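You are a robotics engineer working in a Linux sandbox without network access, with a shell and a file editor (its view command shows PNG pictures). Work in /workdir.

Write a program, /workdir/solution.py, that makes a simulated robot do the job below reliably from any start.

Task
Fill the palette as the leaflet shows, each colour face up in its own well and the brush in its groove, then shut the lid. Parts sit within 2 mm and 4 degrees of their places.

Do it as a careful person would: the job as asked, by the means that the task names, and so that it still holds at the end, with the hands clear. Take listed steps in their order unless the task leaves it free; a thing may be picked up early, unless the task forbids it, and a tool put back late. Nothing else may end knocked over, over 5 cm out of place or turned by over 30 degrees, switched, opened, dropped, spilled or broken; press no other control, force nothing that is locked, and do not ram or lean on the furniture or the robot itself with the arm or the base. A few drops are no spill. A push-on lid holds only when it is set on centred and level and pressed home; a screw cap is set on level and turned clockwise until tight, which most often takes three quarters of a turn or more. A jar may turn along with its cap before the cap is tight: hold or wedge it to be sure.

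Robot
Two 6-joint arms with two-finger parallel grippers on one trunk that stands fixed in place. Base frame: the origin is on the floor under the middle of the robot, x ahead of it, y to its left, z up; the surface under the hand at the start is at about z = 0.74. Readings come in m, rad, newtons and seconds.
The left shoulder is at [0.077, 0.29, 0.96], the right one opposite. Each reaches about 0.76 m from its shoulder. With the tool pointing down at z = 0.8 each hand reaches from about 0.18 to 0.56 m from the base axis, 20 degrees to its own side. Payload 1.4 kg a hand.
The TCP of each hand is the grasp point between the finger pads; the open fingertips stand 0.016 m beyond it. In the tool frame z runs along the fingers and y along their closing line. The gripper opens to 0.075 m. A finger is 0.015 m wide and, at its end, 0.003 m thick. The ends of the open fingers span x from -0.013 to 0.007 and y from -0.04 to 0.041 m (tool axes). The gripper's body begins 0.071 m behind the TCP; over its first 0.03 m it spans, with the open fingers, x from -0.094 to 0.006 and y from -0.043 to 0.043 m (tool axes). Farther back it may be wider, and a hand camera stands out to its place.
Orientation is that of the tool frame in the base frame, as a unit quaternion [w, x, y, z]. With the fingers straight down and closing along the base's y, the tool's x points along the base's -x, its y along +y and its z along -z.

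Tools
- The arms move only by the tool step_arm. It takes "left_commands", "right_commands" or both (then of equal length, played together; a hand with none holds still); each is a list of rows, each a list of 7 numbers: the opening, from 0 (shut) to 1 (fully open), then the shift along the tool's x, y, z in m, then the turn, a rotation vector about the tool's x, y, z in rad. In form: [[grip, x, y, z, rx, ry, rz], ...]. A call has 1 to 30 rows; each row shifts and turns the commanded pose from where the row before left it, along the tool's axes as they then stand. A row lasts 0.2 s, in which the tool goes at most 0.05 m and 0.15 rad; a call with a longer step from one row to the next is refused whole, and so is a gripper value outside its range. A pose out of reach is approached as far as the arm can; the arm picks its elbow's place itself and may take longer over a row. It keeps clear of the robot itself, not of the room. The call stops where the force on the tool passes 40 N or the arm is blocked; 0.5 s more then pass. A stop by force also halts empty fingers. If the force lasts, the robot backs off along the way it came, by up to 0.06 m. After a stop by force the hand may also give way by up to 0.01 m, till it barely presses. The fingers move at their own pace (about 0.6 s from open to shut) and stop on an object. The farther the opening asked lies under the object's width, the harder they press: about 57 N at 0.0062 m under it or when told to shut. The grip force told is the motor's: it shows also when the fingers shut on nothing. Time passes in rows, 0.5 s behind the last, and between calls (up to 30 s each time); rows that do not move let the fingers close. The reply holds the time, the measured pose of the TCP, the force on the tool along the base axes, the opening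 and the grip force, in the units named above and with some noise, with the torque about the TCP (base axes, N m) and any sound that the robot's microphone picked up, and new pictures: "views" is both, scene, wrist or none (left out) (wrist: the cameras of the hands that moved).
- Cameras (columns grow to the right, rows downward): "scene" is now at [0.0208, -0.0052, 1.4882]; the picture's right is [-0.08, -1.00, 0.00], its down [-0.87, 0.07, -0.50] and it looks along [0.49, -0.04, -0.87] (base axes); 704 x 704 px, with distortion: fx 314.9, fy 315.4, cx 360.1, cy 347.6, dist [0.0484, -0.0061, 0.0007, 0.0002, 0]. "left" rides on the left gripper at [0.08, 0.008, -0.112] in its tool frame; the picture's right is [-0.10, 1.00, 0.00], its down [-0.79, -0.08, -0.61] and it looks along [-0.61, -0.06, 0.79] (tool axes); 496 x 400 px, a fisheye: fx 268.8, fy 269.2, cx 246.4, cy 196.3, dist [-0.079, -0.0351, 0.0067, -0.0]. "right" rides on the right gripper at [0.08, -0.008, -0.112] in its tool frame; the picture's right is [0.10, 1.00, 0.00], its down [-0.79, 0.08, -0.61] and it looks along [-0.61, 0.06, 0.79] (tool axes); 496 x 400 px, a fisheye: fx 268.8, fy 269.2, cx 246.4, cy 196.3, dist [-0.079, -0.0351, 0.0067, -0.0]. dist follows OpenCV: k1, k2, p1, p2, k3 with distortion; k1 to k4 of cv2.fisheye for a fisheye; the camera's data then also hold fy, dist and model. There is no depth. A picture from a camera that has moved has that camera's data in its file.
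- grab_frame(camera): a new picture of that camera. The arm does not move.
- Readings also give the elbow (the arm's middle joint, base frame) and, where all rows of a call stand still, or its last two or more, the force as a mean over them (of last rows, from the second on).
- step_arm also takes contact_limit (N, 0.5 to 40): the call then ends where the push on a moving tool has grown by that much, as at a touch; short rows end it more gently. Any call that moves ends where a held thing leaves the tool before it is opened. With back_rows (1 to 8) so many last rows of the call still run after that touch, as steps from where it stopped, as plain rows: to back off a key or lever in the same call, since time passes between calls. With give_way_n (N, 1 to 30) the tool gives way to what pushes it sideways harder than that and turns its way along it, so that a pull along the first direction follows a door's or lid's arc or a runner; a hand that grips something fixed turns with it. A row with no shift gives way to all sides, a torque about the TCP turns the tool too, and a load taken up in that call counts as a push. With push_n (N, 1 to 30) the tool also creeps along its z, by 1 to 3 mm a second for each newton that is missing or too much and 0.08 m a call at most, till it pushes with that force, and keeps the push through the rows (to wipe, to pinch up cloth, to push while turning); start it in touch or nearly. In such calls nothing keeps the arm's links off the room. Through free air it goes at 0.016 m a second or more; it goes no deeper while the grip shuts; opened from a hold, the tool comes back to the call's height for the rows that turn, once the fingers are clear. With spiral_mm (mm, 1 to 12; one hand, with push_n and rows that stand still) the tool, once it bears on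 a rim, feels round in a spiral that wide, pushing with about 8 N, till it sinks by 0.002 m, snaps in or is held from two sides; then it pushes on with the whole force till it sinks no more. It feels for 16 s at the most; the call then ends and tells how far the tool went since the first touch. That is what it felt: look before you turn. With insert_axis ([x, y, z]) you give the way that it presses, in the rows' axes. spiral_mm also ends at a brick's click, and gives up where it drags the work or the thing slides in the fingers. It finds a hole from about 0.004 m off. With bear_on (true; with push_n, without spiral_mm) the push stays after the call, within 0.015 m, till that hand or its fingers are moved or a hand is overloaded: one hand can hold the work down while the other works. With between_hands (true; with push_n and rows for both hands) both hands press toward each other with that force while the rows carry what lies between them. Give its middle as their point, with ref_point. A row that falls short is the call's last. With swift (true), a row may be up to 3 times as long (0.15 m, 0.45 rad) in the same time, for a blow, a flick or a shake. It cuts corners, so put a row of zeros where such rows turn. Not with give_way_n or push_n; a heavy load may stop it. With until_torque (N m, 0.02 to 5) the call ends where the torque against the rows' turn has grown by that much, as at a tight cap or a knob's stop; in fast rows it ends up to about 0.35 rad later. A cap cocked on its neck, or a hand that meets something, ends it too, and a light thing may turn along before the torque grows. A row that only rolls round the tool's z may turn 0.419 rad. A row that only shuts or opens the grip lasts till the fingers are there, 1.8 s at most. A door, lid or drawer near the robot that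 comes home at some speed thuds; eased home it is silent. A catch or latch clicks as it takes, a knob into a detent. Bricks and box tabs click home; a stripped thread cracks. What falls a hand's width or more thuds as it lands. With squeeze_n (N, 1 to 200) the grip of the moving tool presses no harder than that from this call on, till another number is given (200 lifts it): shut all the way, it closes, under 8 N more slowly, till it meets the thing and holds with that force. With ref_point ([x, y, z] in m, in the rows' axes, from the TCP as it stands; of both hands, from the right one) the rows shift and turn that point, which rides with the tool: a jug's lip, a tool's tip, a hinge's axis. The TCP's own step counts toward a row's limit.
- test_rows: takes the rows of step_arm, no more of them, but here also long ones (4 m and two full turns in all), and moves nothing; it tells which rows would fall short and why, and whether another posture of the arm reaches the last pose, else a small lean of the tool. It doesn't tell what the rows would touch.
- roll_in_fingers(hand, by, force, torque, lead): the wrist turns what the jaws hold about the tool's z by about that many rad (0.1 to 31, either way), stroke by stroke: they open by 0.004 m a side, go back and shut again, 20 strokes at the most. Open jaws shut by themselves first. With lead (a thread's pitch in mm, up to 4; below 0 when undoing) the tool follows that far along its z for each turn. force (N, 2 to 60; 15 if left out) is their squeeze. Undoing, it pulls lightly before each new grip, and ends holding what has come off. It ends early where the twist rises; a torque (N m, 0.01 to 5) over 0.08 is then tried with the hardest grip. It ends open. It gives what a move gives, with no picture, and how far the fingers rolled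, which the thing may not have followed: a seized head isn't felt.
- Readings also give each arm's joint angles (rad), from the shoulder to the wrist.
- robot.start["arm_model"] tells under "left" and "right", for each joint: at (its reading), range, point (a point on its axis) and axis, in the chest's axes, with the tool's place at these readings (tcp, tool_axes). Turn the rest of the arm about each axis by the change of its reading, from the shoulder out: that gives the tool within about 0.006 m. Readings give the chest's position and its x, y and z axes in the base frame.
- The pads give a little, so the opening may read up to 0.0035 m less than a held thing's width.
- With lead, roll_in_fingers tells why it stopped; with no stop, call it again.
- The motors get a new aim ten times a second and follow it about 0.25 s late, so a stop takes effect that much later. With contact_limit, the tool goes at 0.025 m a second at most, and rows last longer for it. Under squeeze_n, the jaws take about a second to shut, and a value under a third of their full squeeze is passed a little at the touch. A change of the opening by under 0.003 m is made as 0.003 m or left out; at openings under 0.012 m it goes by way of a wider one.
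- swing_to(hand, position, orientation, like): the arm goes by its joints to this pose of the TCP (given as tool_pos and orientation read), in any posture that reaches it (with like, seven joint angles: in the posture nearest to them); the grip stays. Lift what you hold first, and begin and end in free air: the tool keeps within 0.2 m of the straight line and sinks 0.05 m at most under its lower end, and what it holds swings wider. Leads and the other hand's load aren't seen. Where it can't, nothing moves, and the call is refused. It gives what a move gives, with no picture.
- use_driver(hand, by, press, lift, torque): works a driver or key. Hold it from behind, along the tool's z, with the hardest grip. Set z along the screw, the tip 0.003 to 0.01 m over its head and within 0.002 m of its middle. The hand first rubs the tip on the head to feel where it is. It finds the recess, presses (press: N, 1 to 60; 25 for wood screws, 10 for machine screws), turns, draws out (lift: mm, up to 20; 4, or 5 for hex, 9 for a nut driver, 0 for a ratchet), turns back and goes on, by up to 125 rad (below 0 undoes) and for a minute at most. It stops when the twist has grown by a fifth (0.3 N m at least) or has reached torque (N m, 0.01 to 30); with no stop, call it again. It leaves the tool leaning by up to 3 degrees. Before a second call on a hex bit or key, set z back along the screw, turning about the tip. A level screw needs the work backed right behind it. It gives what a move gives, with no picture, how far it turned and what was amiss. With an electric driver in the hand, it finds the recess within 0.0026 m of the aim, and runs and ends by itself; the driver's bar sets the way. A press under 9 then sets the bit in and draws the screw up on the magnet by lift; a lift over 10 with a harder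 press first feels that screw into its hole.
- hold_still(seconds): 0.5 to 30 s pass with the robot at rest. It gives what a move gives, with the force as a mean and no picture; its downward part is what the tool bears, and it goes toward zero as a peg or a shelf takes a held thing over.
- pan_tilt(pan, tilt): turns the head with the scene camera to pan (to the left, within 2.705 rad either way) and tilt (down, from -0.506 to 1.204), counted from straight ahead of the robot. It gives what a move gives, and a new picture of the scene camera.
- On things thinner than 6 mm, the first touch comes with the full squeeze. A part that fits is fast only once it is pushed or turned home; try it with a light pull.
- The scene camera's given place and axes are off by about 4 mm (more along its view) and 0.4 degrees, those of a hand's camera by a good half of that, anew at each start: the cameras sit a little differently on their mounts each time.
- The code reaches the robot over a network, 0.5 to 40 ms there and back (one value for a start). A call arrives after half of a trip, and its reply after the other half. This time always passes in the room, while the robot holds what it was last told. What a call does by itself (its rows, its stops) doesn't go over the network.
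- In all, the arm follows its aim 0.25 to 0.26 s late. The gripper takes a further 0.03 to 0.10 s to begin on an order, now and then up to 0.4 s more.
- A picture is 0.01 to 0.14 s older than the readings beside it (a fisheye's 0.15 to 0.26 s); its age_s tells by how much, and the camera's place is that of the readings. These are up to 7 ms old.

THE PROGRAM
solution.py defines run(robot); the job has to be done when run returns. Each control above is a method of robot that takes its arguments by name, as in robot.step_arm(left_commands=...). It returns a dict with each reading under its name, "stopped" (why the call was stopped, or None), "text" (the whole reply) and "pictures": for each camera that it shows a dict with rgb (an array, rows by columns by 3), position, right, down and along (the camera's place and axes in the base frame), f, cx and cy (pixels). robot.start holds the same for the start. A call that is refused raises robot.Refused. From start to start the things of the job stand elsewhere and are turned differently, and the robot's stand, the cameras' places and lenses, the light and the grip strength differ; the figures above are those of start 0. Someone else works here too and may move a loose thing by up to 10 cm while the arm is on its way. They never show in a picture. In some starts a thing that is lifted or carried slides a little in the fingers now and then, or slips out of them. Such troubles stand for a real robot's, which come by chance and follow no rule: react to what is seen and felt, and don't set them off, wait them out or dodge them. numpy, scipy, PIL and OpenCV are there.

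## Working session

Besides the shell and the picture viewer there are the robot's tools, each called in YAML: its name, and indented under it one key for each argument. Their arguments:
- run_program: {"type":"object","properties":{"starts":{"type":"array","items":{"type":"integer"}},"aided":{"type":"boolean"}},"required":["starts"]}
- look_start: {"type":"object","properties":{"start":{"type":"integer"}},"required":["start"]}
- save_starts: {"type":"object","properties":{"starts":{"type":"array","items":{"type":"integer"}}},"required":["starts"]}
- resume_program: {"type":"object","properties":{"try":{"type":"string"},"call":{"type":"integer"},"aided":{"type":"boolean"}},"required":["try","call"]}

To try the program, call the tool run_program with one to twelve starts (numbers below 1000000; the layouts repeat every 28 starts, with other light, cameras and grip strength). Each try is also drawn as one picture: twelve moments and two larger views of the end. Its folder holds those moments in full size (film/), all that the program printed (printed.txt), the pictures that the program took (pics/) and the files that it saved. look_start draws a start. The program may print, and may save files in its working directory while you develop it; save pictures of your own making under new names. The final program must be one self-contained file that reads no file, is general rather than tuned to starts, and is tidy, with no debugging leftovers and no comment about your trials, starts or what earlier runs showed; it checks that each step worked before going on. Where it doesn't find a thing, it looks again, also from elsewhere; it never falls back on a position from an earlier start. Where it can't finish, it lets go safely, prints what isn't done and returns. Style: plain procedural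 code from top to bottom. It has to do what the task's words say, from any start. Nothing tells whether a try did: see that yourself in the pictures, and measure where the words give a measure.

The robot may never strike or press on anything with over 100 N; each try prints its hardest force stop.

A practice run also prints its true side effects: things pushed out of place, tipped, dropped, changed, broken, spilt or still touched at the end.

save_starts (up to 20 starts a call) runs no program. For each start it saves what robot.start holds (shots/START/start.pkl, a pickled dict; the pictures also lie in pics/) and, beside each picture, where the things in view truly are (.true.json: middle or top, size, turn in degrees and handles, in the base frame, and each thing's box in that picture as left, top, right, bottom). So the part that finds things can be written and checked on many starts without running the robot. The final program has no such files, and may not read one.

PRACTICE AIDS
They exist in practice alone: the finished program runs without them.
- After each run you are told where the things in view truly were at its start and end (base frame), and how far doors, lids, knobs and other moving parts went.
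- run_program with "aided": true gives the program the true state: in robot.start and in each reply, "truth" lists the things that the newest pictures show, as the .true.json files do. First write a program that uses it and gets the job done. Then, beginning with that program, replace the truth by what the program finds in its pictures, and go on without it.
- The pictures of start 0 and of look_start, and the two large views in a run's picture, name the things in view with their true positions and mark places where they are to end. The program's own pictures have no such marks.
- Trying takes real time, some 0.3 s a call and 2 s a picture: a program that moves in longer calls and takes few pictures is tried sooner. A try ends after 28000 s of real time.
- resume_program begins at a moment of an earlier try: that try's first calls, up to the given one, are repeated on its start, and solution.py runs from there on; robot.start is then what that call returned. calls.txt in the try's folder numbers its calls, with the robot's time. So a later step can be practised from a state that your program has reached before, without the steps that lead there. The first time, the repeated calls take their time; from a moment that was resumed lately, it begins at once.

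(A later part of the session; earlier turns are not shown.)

```bash
cd /workdir && ls && wc -l src/*.py && cat src/a_head.py src/b_see.py
```

```text
build.py
dev
old
pics
runs
shots
solution.py
src
start0
view
  162 src/a_head.py
  393 src/b_see.py
  311 src/c_plan.py
  176 src/d_move.py
  249 src/e_look.py
  402 src/f_job.py
   37 src/z_dev.py
 1730 total
"""Fill the make-up palette as its leaflet shows, then shut the lid.

The head camera finds the things roughly. Each grasp and each insertion is then
steered by the hand's own camera, by fitting the known outlines of the parts and
of the wells to its picture, because the arm's readings are too far off for it.
"""
from types import SimpleNamespace

import cv2
import numpy as np
from scipy.sparse.csgraph import dijkstra
from scipy.spatial.transform import Rotation

# ---------------------------------------------------------------- the things

TABLE_Z = 0.74
CASE_HALF = np.array([0.116, 0.060])
CASE_HEIGHT = 0.011
WELL_DEPTH = 0.0055
HINGE_Y = 0.063
LID_LENGTH = 0.126
LID_THICKNESS = 0.008
LID_OPEN = np.radians(108)

# Half lengths of a part, of its coloured face and of its well. A part's frame lies in
# the middle of its face, that of the brush on its axis, so high over its underside.
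# It looks the same at all its turns, and can be taken across at all its grip_turns.
ROUND = SimpleNamespace(half=(0.016, 0.016), face=(0.0153, 0.0153), well=(0.0164, 0.0164),
                        height=0.0075, seated=0.002, lying=0.0115, bite=0.004,
                        turns=np.radians(np.arange(0, 360, 10)), grip_turns=(0,))
OBLONG = SimpleNamespace(half=(0.024, 0.015), face=(0.0233, 0.0143), well=(0.0245, 0.0155),
                         height=0.0075, seated=0.002, lying=0.0115, bite=0.004,
                         turns=np.radians([0, 180]), grip_turns=(0, np.pi / 2))
BRUSH = SimpleNamespace(half=(0.070, 0.005), face=(0.045, 0.005), well=(0.0714, 0.006),
                        height=0.005, seated=0.0, lying=0.016, bite=0.003,
                        turns=np.radians([0, 180]), grip_turns=(0,))

# What the leaflet shows, in its order. Places are in the case's frame: on its top face,
# with x toward the oblong wells and y toward the hinge. Colours are relative to the table's.
LEAFLET = {
    "purple": (ROUND, (0.029, 0.036), (0.67, 0.38, 0.85)),
    "red": (ROUND, (-0.011, 0.036), (1.01, 0.26, 0.31)),
    "orange": (ROUND, (-0.051, 0.036), (1.18, 0.76, 0.55)),
    "pink": (ROUND, (-0.091, 0.036), (1.19, 0.77, 0.89)),
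    "brown": (ROUND, (0.029, -0.004), (0.64, 0.40, 0.26)),
    "blue": (ROUND, (-0.011, -0.004), (0.32, 0.46, 0.94)),
    "teal": (ROUND, (-0.051, -0.004), (0.24, 0.78, 0.84)),
    "green": (ROUND, (-0.091, -0.004), (0.68, 0.90, 0.53)),
    "yellow": (OBLONG, (0.083, -0.004), (1.25, 1.03, 0.53)),
    "cream": (OBLONG, (0.083, 0.036), (1.30, 1.22, 1.12)),
    "brush": (BRUSH, (0.0, -0.041), (1.19, 0.77, 0.89)),
}
CASE_COLOUR = (1.10, 1.02, 1.08)
WELL_COLOUR = (0.25, 0.24, 0.25)

# ---------------------------------------------------------------- the hand

FULL_OPENING = 0.075
TIP_FRONT, TIP_BACK, TIP_END = 0.007, -0.0036, 0.0142
TIP = np.array([0.005, 0.0, 0.0162])
WRIST = np.array([-0.0435, 0.0, -0.167])
SHOULDER_OFFSET, UPPER_ARM, FOREARM, WRIST_LINK = 0.02, 0.264, 0.2524, 0.0737
WRIST_BEND_LIMIT, WRIST_TURN_LIMIT = 1.775, 2.059
TRUNK_FRONT, TRUNK_TOP = 0.166, 1.0
POINTING_DOWN = np.diag([-1.0, 1.0, -1.0])
UP = np.array([0.0, 0.0, 1.0])
MOST_LEAN = np.radians(47)
STOP_OVER_COST = 2.0
HARD_COST, HOPELESS_COST = 11.0, 40.0
CASE_PULL = np.array([-0.04, 0.0, 0.0])
WALL_OPENING = 0.022
CARRY_HEIGHT = 0.036
ASIDE = 0.004
PUSH_HEIGHT = 0.0035
LEVEL, CENTRED = 0.09, 0.0022
OVER_THE_LID = 0.915
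SQUEEZE = 40
MOST_TRIES = 12
AIM_SCALE = np.array([1, 1, 1, 0.12, 0.15, 0.15])

# How far, in pixels, the rounds of a fit look for edges.
NARROW = (5, 3, 1.5, 1.5)
WIDE = (12, 8, 5, 3, 1.5, 1.5)


# ---------------------------------------------------------------- geometry

def turn(vector):
    return cv2.Rodrigues(np.asarray(vector, float))[0]


def frame(position=(0, 0, 0), axes=None):
    pose = np.eye(4)
    pose[:3, 3] = position
    if axes is not None:
        pose[:3, :3] = axes
    return pose


def flat_frame(x, y, z, yaw=0.0):
    return frame((x, y, z), turn(UP * yaw))


def inverse(pose):
    return frame(-pose[:3, :3].T @ pose[:3, 3], pose[:3, :3].T)


def carry(pose, points):
    return np.asarray(points) @ pose[:3, :3].T + pose[:3, 3]


def shifted(pose, shift):
    return frame(shift) @ pose


def yaw_of(pose):
    return np.arctan2(pose[1, 0], pose[0, 0])


def tilt_of(pose):
    return np.arccos(np.clip(pose[2, 2], -1, 1))


def wrap(angle, period=2 * np.pi):
    return (angle + period / 2) % period - period / 2


def unit(vectors):
    return vectors / (np.linalg.norm(vectors, axis=-1, keepdims=True) + 1e-12)


def box_points(xs, ys, zs):
    return np.array(np.meshgrid(xs, ys, zs), float).reshape(3, -1).T


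def outline(shape, half, spacing=0.003):
    """Points on a circle or rectangle round the origin, and their outward normals."""
    if shape is ROUND:
        angles = np.linspace(0, 2 * np.pi, int(2 * np.pi * half[0] / spacing), endpoint=False)
        normals = np.c_[np.cos(angles), np.sin(angles), 0 * angles]
        return normals * half[0], normals
    points, normals = [], []
    for axis in (0, 1):
        reach = half[1 - axis] - 0.002
        for sign in (-1, 1):
            for along in np.linspace(-reach, reach, int(2 * reach / spacing) + 2):
                points.append(np.eye(3)[axis] * sign * half[axis] + np.eye(3)[1 - axis] * along)
                normals.append(np.eye(3)[axis] * sign)
    return np.array(points), np.array(normals)


def covers(shape, half, x, y):
    if shape is ROUND:
        return np.hypot(x, y) <= half[0]
    return (abs(x) <= half[0]) & (abs(y) <= half[1])


def seat_of(part):
    """Where the part belongs, in the case's frame."""
    return flat_frame(*part.well, part.shape.seated)


# ---------------------------------------------------------------- cameras

def given_camera(picture):
    axes = np.array([picture["right"], picture["down"], picture["along"]], float).T
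    u, _, v = np.linalg.svd(axes)
    return frame(picture["position"], u @ v)


def project(view, points):
    """The pixels at which the view shows these points of the base frame."""
    lens = view.picture
    k = lens["dist"]
    x, y, z = carry(inverse(view.camera), points).T
    if lens.get("model") == "fisheye":
        radius = np.hypot(x, y) + 1e-12
        angle = np.minimum(np.arctan2(radius, z), 1.3)
        scale = angle * np.polyval([k[3], k[2], k[1], k[0], 1], angle ** 2) / radius
        u, v = x * scale, y * scale
    else:
        x, y = x / np.maximum(z, 0.05), y / np.maximum(z, 0.05)
        r2 = np.minimum(x * x + y * y, 4.0)
        scale = np.polyval([k[4], k[1], k[0], 1], r2)
        u = x * scale + 2 * k[2] * x * y + k[3] * (r2 + 2 * x * x)
        v = y * scale + 2 * k[3] * x * y + k[2] * (r2 + 2 * y * y)
    return np.c_[lens["f"] * u + lens["cx"], lens.get("fy", lens["f"]) * v + lens["cy"]]


def sample(image, pixels):
    pixels = pixels.astype(np.float32)
    return cv2.remap(image, pixels[..., 0], pixels[..., 1], cv2.INTER_LINEAR)


def top_view(view, middle, half, pitch):
    """The picture laid onto the level plane through middle: columns along x, rows along y."""
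    xs = middle[0] + np.arange(-half[0], half[0], pitch)
    ys = middle[1] + np.arange(-half[1], half[1], pitch)
    pixels = project(view, box_points(xs, ys, [middle[2]])).reshape(len(ys), len(xs), 2)
    return sample(view.rgb, pixels), (sample(view.free, pixels) > 0.99).astype(np.float32), xs, ys


def table_white(view):
    """The table's colour in this view, taken as the middling hue of its bright part."""
    top, seen, _, _ = top_view(view, (0.42, 0.0, TABLE_Z), (0.24, 0.5), 0.005)
    colours = top[seen > 0]
    level = colours.mean(1)
    plain = np.ptp(colours, axis=1) < 0.35 * level
    bright = plain & (level >= np.percentile(level[plain], 45))
    unclipped = bright & (colours.max(1) < 250)
    use = unclipped if unclipped.sum() > 0.1 * bright.sum() else bright
    return np.median(colours[use] / level[use, None], 0) * np.median(level[bright])


def head_view(picture):
    rgb = picture["rgb"].astype(np.float32)
    view = SimpleNamespace(picture=picture, camera=given_camera(picture), rgb=rgb,
                           free=np.ones(rgb.shape[:2], np.float32), near=False)
    view.rgb = rgb / table_white(view).astype(np.float32)
    return view


def blank_out(free, view, points, margin):
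    """Mark what a convex body with these corners hides."""
    hull = cv2.convexHull(np.round(project(view, points) * 8).astype(np.int32))
    cv2.fillConvexPoly(free, hull, 0, shift=3)
    cv2.polylines(free, [hull], True, 0, 2 * margin, shift=3)


def finger_thickness(back):
    return np.interp(back, [0, 0.02, 0.034, 0.08], [0.0022, 0.006, 0.0105, 0.028])


def finger_rear(back):
    return np.interp(back, [0, 0.02, 0.07, 0.08], [TIP_BACK, -0.0205, -0.075, -0.075])


def finger_points(opening, side, backs):
    """Corners of a finger's sections, so far back from its end, in the tool frame."""
    return np.vstack([box_points([TIP_FRONT, finger_rear(back)],
                                 side * (opening / 2 + np.array([0, finger_thickness(back)])),
                                 [TIP_END - back]) for back in backs])


def hand_view(hand, picture):
    """A hand camera's picture, placed by its calibrated mount, with the gripper masked."""
    tool, opening = hand.reading, hand.opening
    rgb = picture["rgb"].astype(np.float32) / hand.white
    view = SimpleNamespace(picture=picture, camera=tool @ hand.mount, tool=tool, rgb=rgb,
                           opening=opening, near=True)
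    rows, columns = np.indices(rgb.shape[:2])
    in_lens = np.hypot(columns - picture["cx"], rows - picture["cy"]) < 0.86 * picture["f"]
    view.free = in_lens.astype(np.float32)
    for side in (-1, 1):
        for backs in ((0, 0.02), (0.02, 0.034), (0.034, 0.055, 0.08)):
            blank_out(view.free, view, carry(tool, finger_points(opening, side, backs)), 1)
    body = box_points([-0.094, 0.008], np.linspace(-0.07, 0.07, 5), [-0.064, -0.13])
    blank_out(view.free, view, carry(tool, body), 2)
    return view


def body_points(shape):
    rim = outline(shape, shape.half)[0] if shape is ROUND else box_points(
        [-shape.half[0], shape.half[0]], [-shape.half[1], shape.half[1]], [0])
    top = shape.height if shape is BRUSH else 0.0
    return np.vstack([rim + UP * top, rim - UP * shape.height])


# ---------------------------------------------------------------- finding things roughly

def hue_and_saturation(rgb):
    rgb = np.asarray(rgb, np.float32)
    a = rgb[..., 0] - (rgb[..., 1] + rgb[..., 2]) / 2
    b = 0.866 * (rgb[..., 1] - rgb[..., 2])
    return np.degrees(np.arctan2(b, a)), np.hypot(a, b) / (rgb.mean(-1) + 0.02)


def likeness(view, rgb, part):
    """From 0 to 1, how much each pixel looks like the part's colour."""
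    hue, saturation = hue_and_saturation(rgb)
    own_hue, own_saturation = hue_and_saturation(part.colour)
    level = rgb.mean(-1) / np.mean(part.colour)
    if part.name == "cream":
        warm = (rgb[..., 0] - rgb[..., 2]) / (rgb.mean(-1) + 0.02)
        fits = np.interp(level, [0.55, 0.9], [0, 1]) * np.interp(warm, [-0.03, 0.08], [0.6, 1])
        if view.near:
            fits = np.maximum(0.7 * fits, np.interp(level, [0.25, 0.45], [0, 1]) * np.interp(warm, [0.04, 0.1], [0, 1]))
        return fits * np.interp(saturation, [0.3, 0.4], [1, 0])
    fits = np.interp(abs(wrap(hue - own_hue, 360)), [10, 19], [1, 0])
    fits *= np.interp(saturation / own_saturation, [0.35, 0.6, 1.9, 2.5], [0, 1, 1, 0])
    if view.near:
        return fits * np.interp(level * saturation / own_saturation, [0.15, 0.55], [0, 1])
    return fits * np.interp(level, [0.5, 0.7, 1.35, 1.7], [0.15, 1, 1, 0])


def stencil_grid(radius, pitch, yaw):
    steps = np.arange(-int(radius / pitch) - 1, int(radius / pitch) + 2) * pitch
    x, y = np.meshgrid(steps, steps)
    return x * np.cos(yaw) + y * np.sin(yaw), y * np.cos(yaw) - x * np.sin(yaw)


def slide(image, stencil):
    return cv2.filter2D(image.astype(np.float32), -1, stencil.astype(np.float32),
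                        borderType=cv2.BORDER_CONSTANT)


def spot_part(view, part, middle, half, yaws, skip=None):
    """Best match of the part's shape and colour near middle, as (score, pose)."""
    shape = part.shape
    pitch = 0.0015 if view.near else 0.002
    border = shape.half[0] + 0.01
    top, seen, xs, ys = top_view(view, middle, np.add(half, border), pitch)
    like = likeness(view, top, part) * seen
    allowed = (abs(xs - middle[0]) <= half[0]) & (abs(ys - middle[1]) <= half[1])[:, None]
    if skip is not None:
        allowed &= ~skip(*np.meshgrid(xs, ys))
    best = (0.0, None)
    for yaw in ([0.0] if shape is ROUND else yaws):
        x, y = stencil_grid(np.hypot(*shape.face) + 0.012, pitch, yaw)
        inside = covers(shape, np.subtract(shape.face, 0.001), x, y)
        around = covers(shape, np.add(shape.face, 0.008), x, y)
        around &= ~covers(shape, np.add(shape.face, 0.002), x, y)
        score = slide(like, inside) / np.maximum(slide(seen, inside), 0.6 * inside.sum())
        score -= slide(like, around) / np.maximum(slide(seen, around), 0.3 * around.sum())
        score = cv2.GaussianBlur(score, (0, 0), 0.7) * allowed
        row, column = np.unravel_index(score.argmax(), score.shape)
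        if score[row, column] > best[0]:
            best = (score[row, column], flat_frame(xs[column], ys[row], middle[2], yaw))
    return best


def spot_case(view, parts, middle, half, yaws, free=None):
    """Best correlation with a drawing of the case as it should be now, as (score, pose)."""
    pitch = 0.003
    masked = SimpleNamespace(**{**vars(view), "free": view.free if free is None else free})
    top, seen, xs, ys = top_view(masked, middle, np.add(half, 0.13), pitch)
    top = cv2.split(top * seen[..., None])
    squares = sum(channel ** 2 for channel in top)
    allowed = (abs(xs - middle[0]) <= half[0]) & (abs(ys - middle[1]) <= half[1])[:, None]
    best = (0.0, None)
    for yaw in yaws:
        x, y = stencil_grid(np.hypot(*CASE_HALF), pitch, yaw)
        area = covers(OBLONG, CASE_HALF, x, y)
        drawing = np.ones(x.shape + (3,)) * CASE_COLOUR
        for part in parts:
            dx, dy = x - part.well[0], y - part.well[1]
            drawing[covers(part.shape, part.shape.well, dx, dy)] = WELL_COLOUR
            if part.placed:
                drawing[covers(part.shape, part.shape.face, dx, dy)] = part.colour
        drawing = cv2.split(cv2.GaussianBlur(drawing, (0, 0), 0.7) * area[..., None])
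        count = np.maximum(slide(seen, area), 1)
        shared = 0
        spread_top = slide(squares, area)
        spread_drawing = slide(seen, sum(channel ** 2 for channel in drawing))
        for real, drawn in zip(top, drawing):
            sum_real, sum_drawn = slide(real, area), slide(seen, drawn)
            shared = shared + slide(real, drawn) - sum_real * sum_drawn / count
            spread_top -= sum_real ** 2 / count
            spread_drawing -= sum_drawn ** 2 / count
        score = shared / np.sqrt(np.maximum(spread_top, 1) * np.maximum(spread_drawing, 1))
        score *= allowed * np.minimum(count / (0.45 * area.sum()), 1)
        row, column = np.unravel_index(score.argmax(), score.shape)
        if score[row, column] > best[0]:
            best = (score[row, column], flat_frame(xs[column], ys[row], middle[2], yaw))
    return best


def free_spots(view, case, part):
    """Bare places on the table on which the part stands out, the best first, and their costs."""
    top, _, xs, ys = top_view(view, (0.38, 0, TABLE_Z), (0.19, 0.38), 0.004)
    top = cv2.medianBlur(top, 5)
    size = int(2 * (part.shape.half[0] + 0.025) / 0.004)
    window = cv2.getStructuringElement(cv2.MORPH_ELLIPSE, (size, size))
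    busy = (cv2.dilate(top, window) - cv2.erode(top, window)).max(-1)
    x, y = np.meshgrid(xs, ys)
    from_case = abs(carry(inverse(case.pose), np.stack([x, y, 0 * x], -1))[..., :2]) - CASE_HALF
    costs = 12 * busy + 3 * likeness(SimpleNamespace(near=True), top, part) + 0.3 * hue_and_saturation(top)[1]
    costs += 100 * np.maximum(0.06 + part.shape.half[0] - from_case.max(-1), 0)
    costs += 100 * np.maximum(abs(x - 0.34) - 0.055, 0) + (y / 0.2) ** 2
    spots, costs = np.c_[x[::4, ::4].ravel(), y[::4, ::4].ravel()], costs[::4, ::4].ravel()
    best = np.argsort(costs)[:70]
    return spots[best], costs[best]


def clutter(view, part, tools, width):
    """For each pose of the tool, how much the ground under its open fingers differs from the rest."""
    def colours(points):
        return sample(view.rgb, project(view, points)[None])[0]

    ring = outline(part.shape, np.add(part.shape.half, 0.01))[0]
    ground = np.median(colours(carry(part.pose, ring)), 0)
    outward = width / 2 + np.array([0.006, 0.008, 0.010, 0.012])
    feet = box_points([-0.005, 0.002, 0.009], np.r_[-outward, outward], [TIP[2]])
    under = colours(np.vstack([carry(tool, feet) for tool in tools])).reshape(len(tools), -1, 3)
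    return np.clip(abs(under - ground).max(-1) / ground.mean() - 0.08, 0, 0.25).mean(1)


# ---------------------------------------------------------------- fitting outlines

def edge_set(points, normals, signal, free, weight=1.0, vote=1.0):
    """Outline points at which the colour, weighed by signal, falls along the normals.

    Without a signal, any change of colour counts. The points pull at a fit with their
    weight, and count with their vote when it is judged.
    """
    return SimpleNamespace(points=points, normals=normals, signal=signal, free=free, weight=weight, vote=vote)


def find_edges(view, pose, edges, reach):
    """Look across each outline point for the steepest step.

    Gives the points that the view shows, with the step's pixel, direction and weight.
    """
    points = carry(pose, edges.points)
    normals = edges.normals @ pose[:3, :3].T
    at = project(view, points)
    facing = np.where(abs(edges.normals[:, 2:]) < 1e-6, pose[:3, 2], points - view.camera[:3, 3])
    tangent = unit(project(view, points + 1e-4 * unit(np.cross(facing, normals))) - at)
    across = np.c_[tangent[:, 1], -tangent[:, 0]]
    across *= np.sign(((project(view, points + 1e-4 * normals) - at) * across).sum(1))[:, None]
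    steps = np.arange(-reach - 1, reach + 1.01, 0.25)
    line = at[:, None] + steps[:, None] * across[:, None]
    profile = sum(sample(view.rgb, line + side * tangent[:, None]) for side in (-0.7, 0, 0.7)) / 3
    if edges.signal is None:
        fall = np.linalg.norm(np.sqrt(profile[:, :-6]) - np.sqrt(profile[:, 6:]), axis=2)
    else:
        fall = (profile[:, :-6] - profile[:, 6:]) @ edges.signal
    open_line = sample(edges.free, line)[:, 3:-3] > 0.5
    fall = fall * open_line
    steps = steps[3:-3]
    index = np.arange(len(at))
    peak = np.clip(fall.argmax(1), 1, len(steps) - 2)
    before, top, after = (fall[index, peak + shift] for shift in (-1, 0, 1))
    fine = np.clip(0.5 * (before - after) / np.minimum(before - 2 * top + after, -1e-9), -1, 1)
    found = at + (steps[peak] + 0.25 * fine)[:, None] * across
    shown = open_line[:, abs(steps) <= 1].all(1)
    if not shown.any():
        return edges.points[shown], found[shown], across[shown], top[shown]
    strong = np.clip(top / max(np.percentile(top[shown], 75), 0.03) * 2 - 0.4, 0, 1)
    strong *= (top >= before) & (top >= after)
    return edges.points[shown], found[shown], across[shown], (strong * edges.weight)[shown]


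def fit_pose(view, pose, edge_sets, reaches, slack, near=0.8):
    """Move pose until its outlines lie on the picture's edges, as (pose, share that are near).

    edge_sets(pose) lists the outlines. slack is the doubt of the first pose: shifts
    along and turns about its own axes.
    """
    first, stiffness, share = pose, 1 / np.square(slack), 0.0
    for reach in reaches:
        sets = edge_sets(pose)
        found = [find_edges(view, pose, edges, reach) for edges in sets]
        votes = np.repeat([edges.vote for edges in sets], [len(shown) for shown, *_ in found])
        points, pixels, across, strength = (np.concatenate(column) for column in zip(*found))
        if np.count_nonzero(strength) < 8:
            return pose, 0.0
        for scale in np.array([0.5, 0.3, 0.2, 0.2]) * reach:
            at = project(view, carry(pose, points))
            miss = ((pixels - at) * across).sum(1)
            slope = np.array([((project(view, carry(pose, points + 1e-5 * axis)) - at) * across).sum(1)
                              for axis in np.eye(3)]).T / 1e-5
            slope = np.c_[slope, np.cross(points, slope)]
            weight = strength / (1 + (miss / scale) ** 2) ** 2 / (0.5 * reach) ** 2 / 0.3
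            moved = inverse(first) @ pose
            moved = np.r_[moved[:3, 3], Rotation.from_matrix(moved[:3, :3]).as_rotvec()]
            step = np.linalg.solve(slope.T @ (slope * weight[:, None]) + np.diag(stiffness),
                                   slope.T @ (miss * weight) - stiffness * moved)
            pose = pose @ frame(step[:3], turn(step[3:]))
        share = np.average((abs(miss) < near) & (strength > 0), weights=votes)
    return pose, share


def colour_signal(part):
    """Weights of red, green and blue that tell the part's face from all greys."""
    if part.name == "cream":
        return np.array([0.8, 0.3, -1.0])
    return unit(np.array(part.colour) - np.mean(part.colour))


def part_edges(view, part, pose, free, weight=1.0, by_colour=True):
    """The part's outlines in its own frame."""
    shape = part.shape
    if shape is not BRUSH:
        signal = colour_signal(part) if by_colour else None
        return [edge_set(*outline(shape, shape.face, 0.0015), signal, free, weight)]
    eye = carry(inverse(pose), view.camera[:3, 3])
    toward = unit(eye * [0, 1, 1])
    beside = np.cross([1, 0, 0], toward)
    radius, reach = shape.face[1], shape.face[0]
    along = np.outer(np.arange(-reach + 0.004, reach - 0.003, 0.002), [1, 0, 0])
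    sets = [edge_set(along + side * radius * beside, np.tile(side * beside, (len(along), 1)),
                     colour_signal(part), free, weight) for side in (-1, 1)]
    arc = radius * np.array([np.cos(a) * toward + np.sin(a) * beside for a in np.linspace(-0.5, 0.5, 5)])
    for end in (-1, 1):
        sets.append(edge_set(arc + [end * reach, 0, 0], np.tile([end, 0.0, 0.0], (len(arc), 1)),
                             (0.1, -0.7, 0.9), free, 4 * weight))
    return sets


def fit_part(view, part, pose, reaches, sway=0.05, by_colour=True):
    """Fit the part's outline, taking its tilt in pose to be good within sway."""
    slack = (0.02, 0.02, 0.02, 1e-4 if part.shape is BRUSH else sway, sway, 1e-4 if part.shape is ROUND else 0.3)
    return fit_pose(view, pose, lambda now: part_edges(view, part, now, view.free, 1.0, by_colour), reaches, slack)


def fit_case(view, parts, pose, reaches, free=None):
    """Fit the empty wells, the case's rim and, less trusted, the pans that are in."""
    free = view.free if free is None else free

    def edge_sets(now):
        beside_parts, sets = free.copy(), []
        for part in parts:
            if part.placed:
                seat = seat_of(part)
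                blank_out(beside_parts, view, carry(now @ seat, body_points(part.shape)), 1)
                for edges in [] if part.shape is BRUSH else part_edges(view, part, now @ seat, free, 0.1):
                    edges.points = carry(seat, edges.points)
                    sets.append(edges)
        for part in parts:
            if not part.placed:
                points, normals = outline(part.shape, part.shape.well)
                sets.append(edge_set(points + [*part.well, 0], normals, (-0.4, -0.3, -0.3), beside_parts))
        rim = outline(OBLONG, CASE_HALF, 0.005)
        return sets + [edge_set(*rim, (0.7, -0.1, 0.2), beside_parts, 0.4, 0.3)]

    return fit_pose(view, pose, edge_sets, reaches, (0.02, 0.02, 0.02, 0.1, 0.1, 0.3), near=1.5)


def finger_edges(opening, free):
    """The outlines of the fingers' ends as their camera sees them, in the tool frame."""
    points, normals = [], []
    for side in (-1, 1):
        for back in np.arange(0.002, 0.034, 0.001):
            outer = np.polyval([253.6, -10.04, 0.288, 0.0022], back)
            points.append([TIP_FRONT, side * (opening / 2 + outer), TIP_END - back])
            normals.append([0, side, 0.2])
            if back < 0.02:
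                points.append([np.polyval([8.9, -1, TIP_BACK], back), side * opening / 2, TIP_END - back])
                normals.append([0, -side, 0.01])
        for outer in (0.0008, 0.0011, 0.0014):
            points.append([TIP_FRONT, side * (opening / 2 + outer), TIP_END])
            normals.append([0, 0, 1])
    return [edge_set(np.array(points), np.array(normals), (-0.4, -0.3, -0.3), free)]


def fit_mount(hand, view):
    """Where the camera truly sits on the gripper, as (mount, share of the outline that fits)."""
    dark = SimpleNamespace(**{**vars(view), "rgb": np.log(view.rgb + 0.25)})
    edges = finger_edges(view.opening, np.ones_like(view.free))
    tool, share = fit_pose(dark, view.tool, lambda now: edges, (9, 7, 5, 3, 2, 1.5, 1.5),
                           (0.01, 0.01, 0.01, 0.001, 0.001, 0.001))
    return inverse(tool) @ view.camera, share
```

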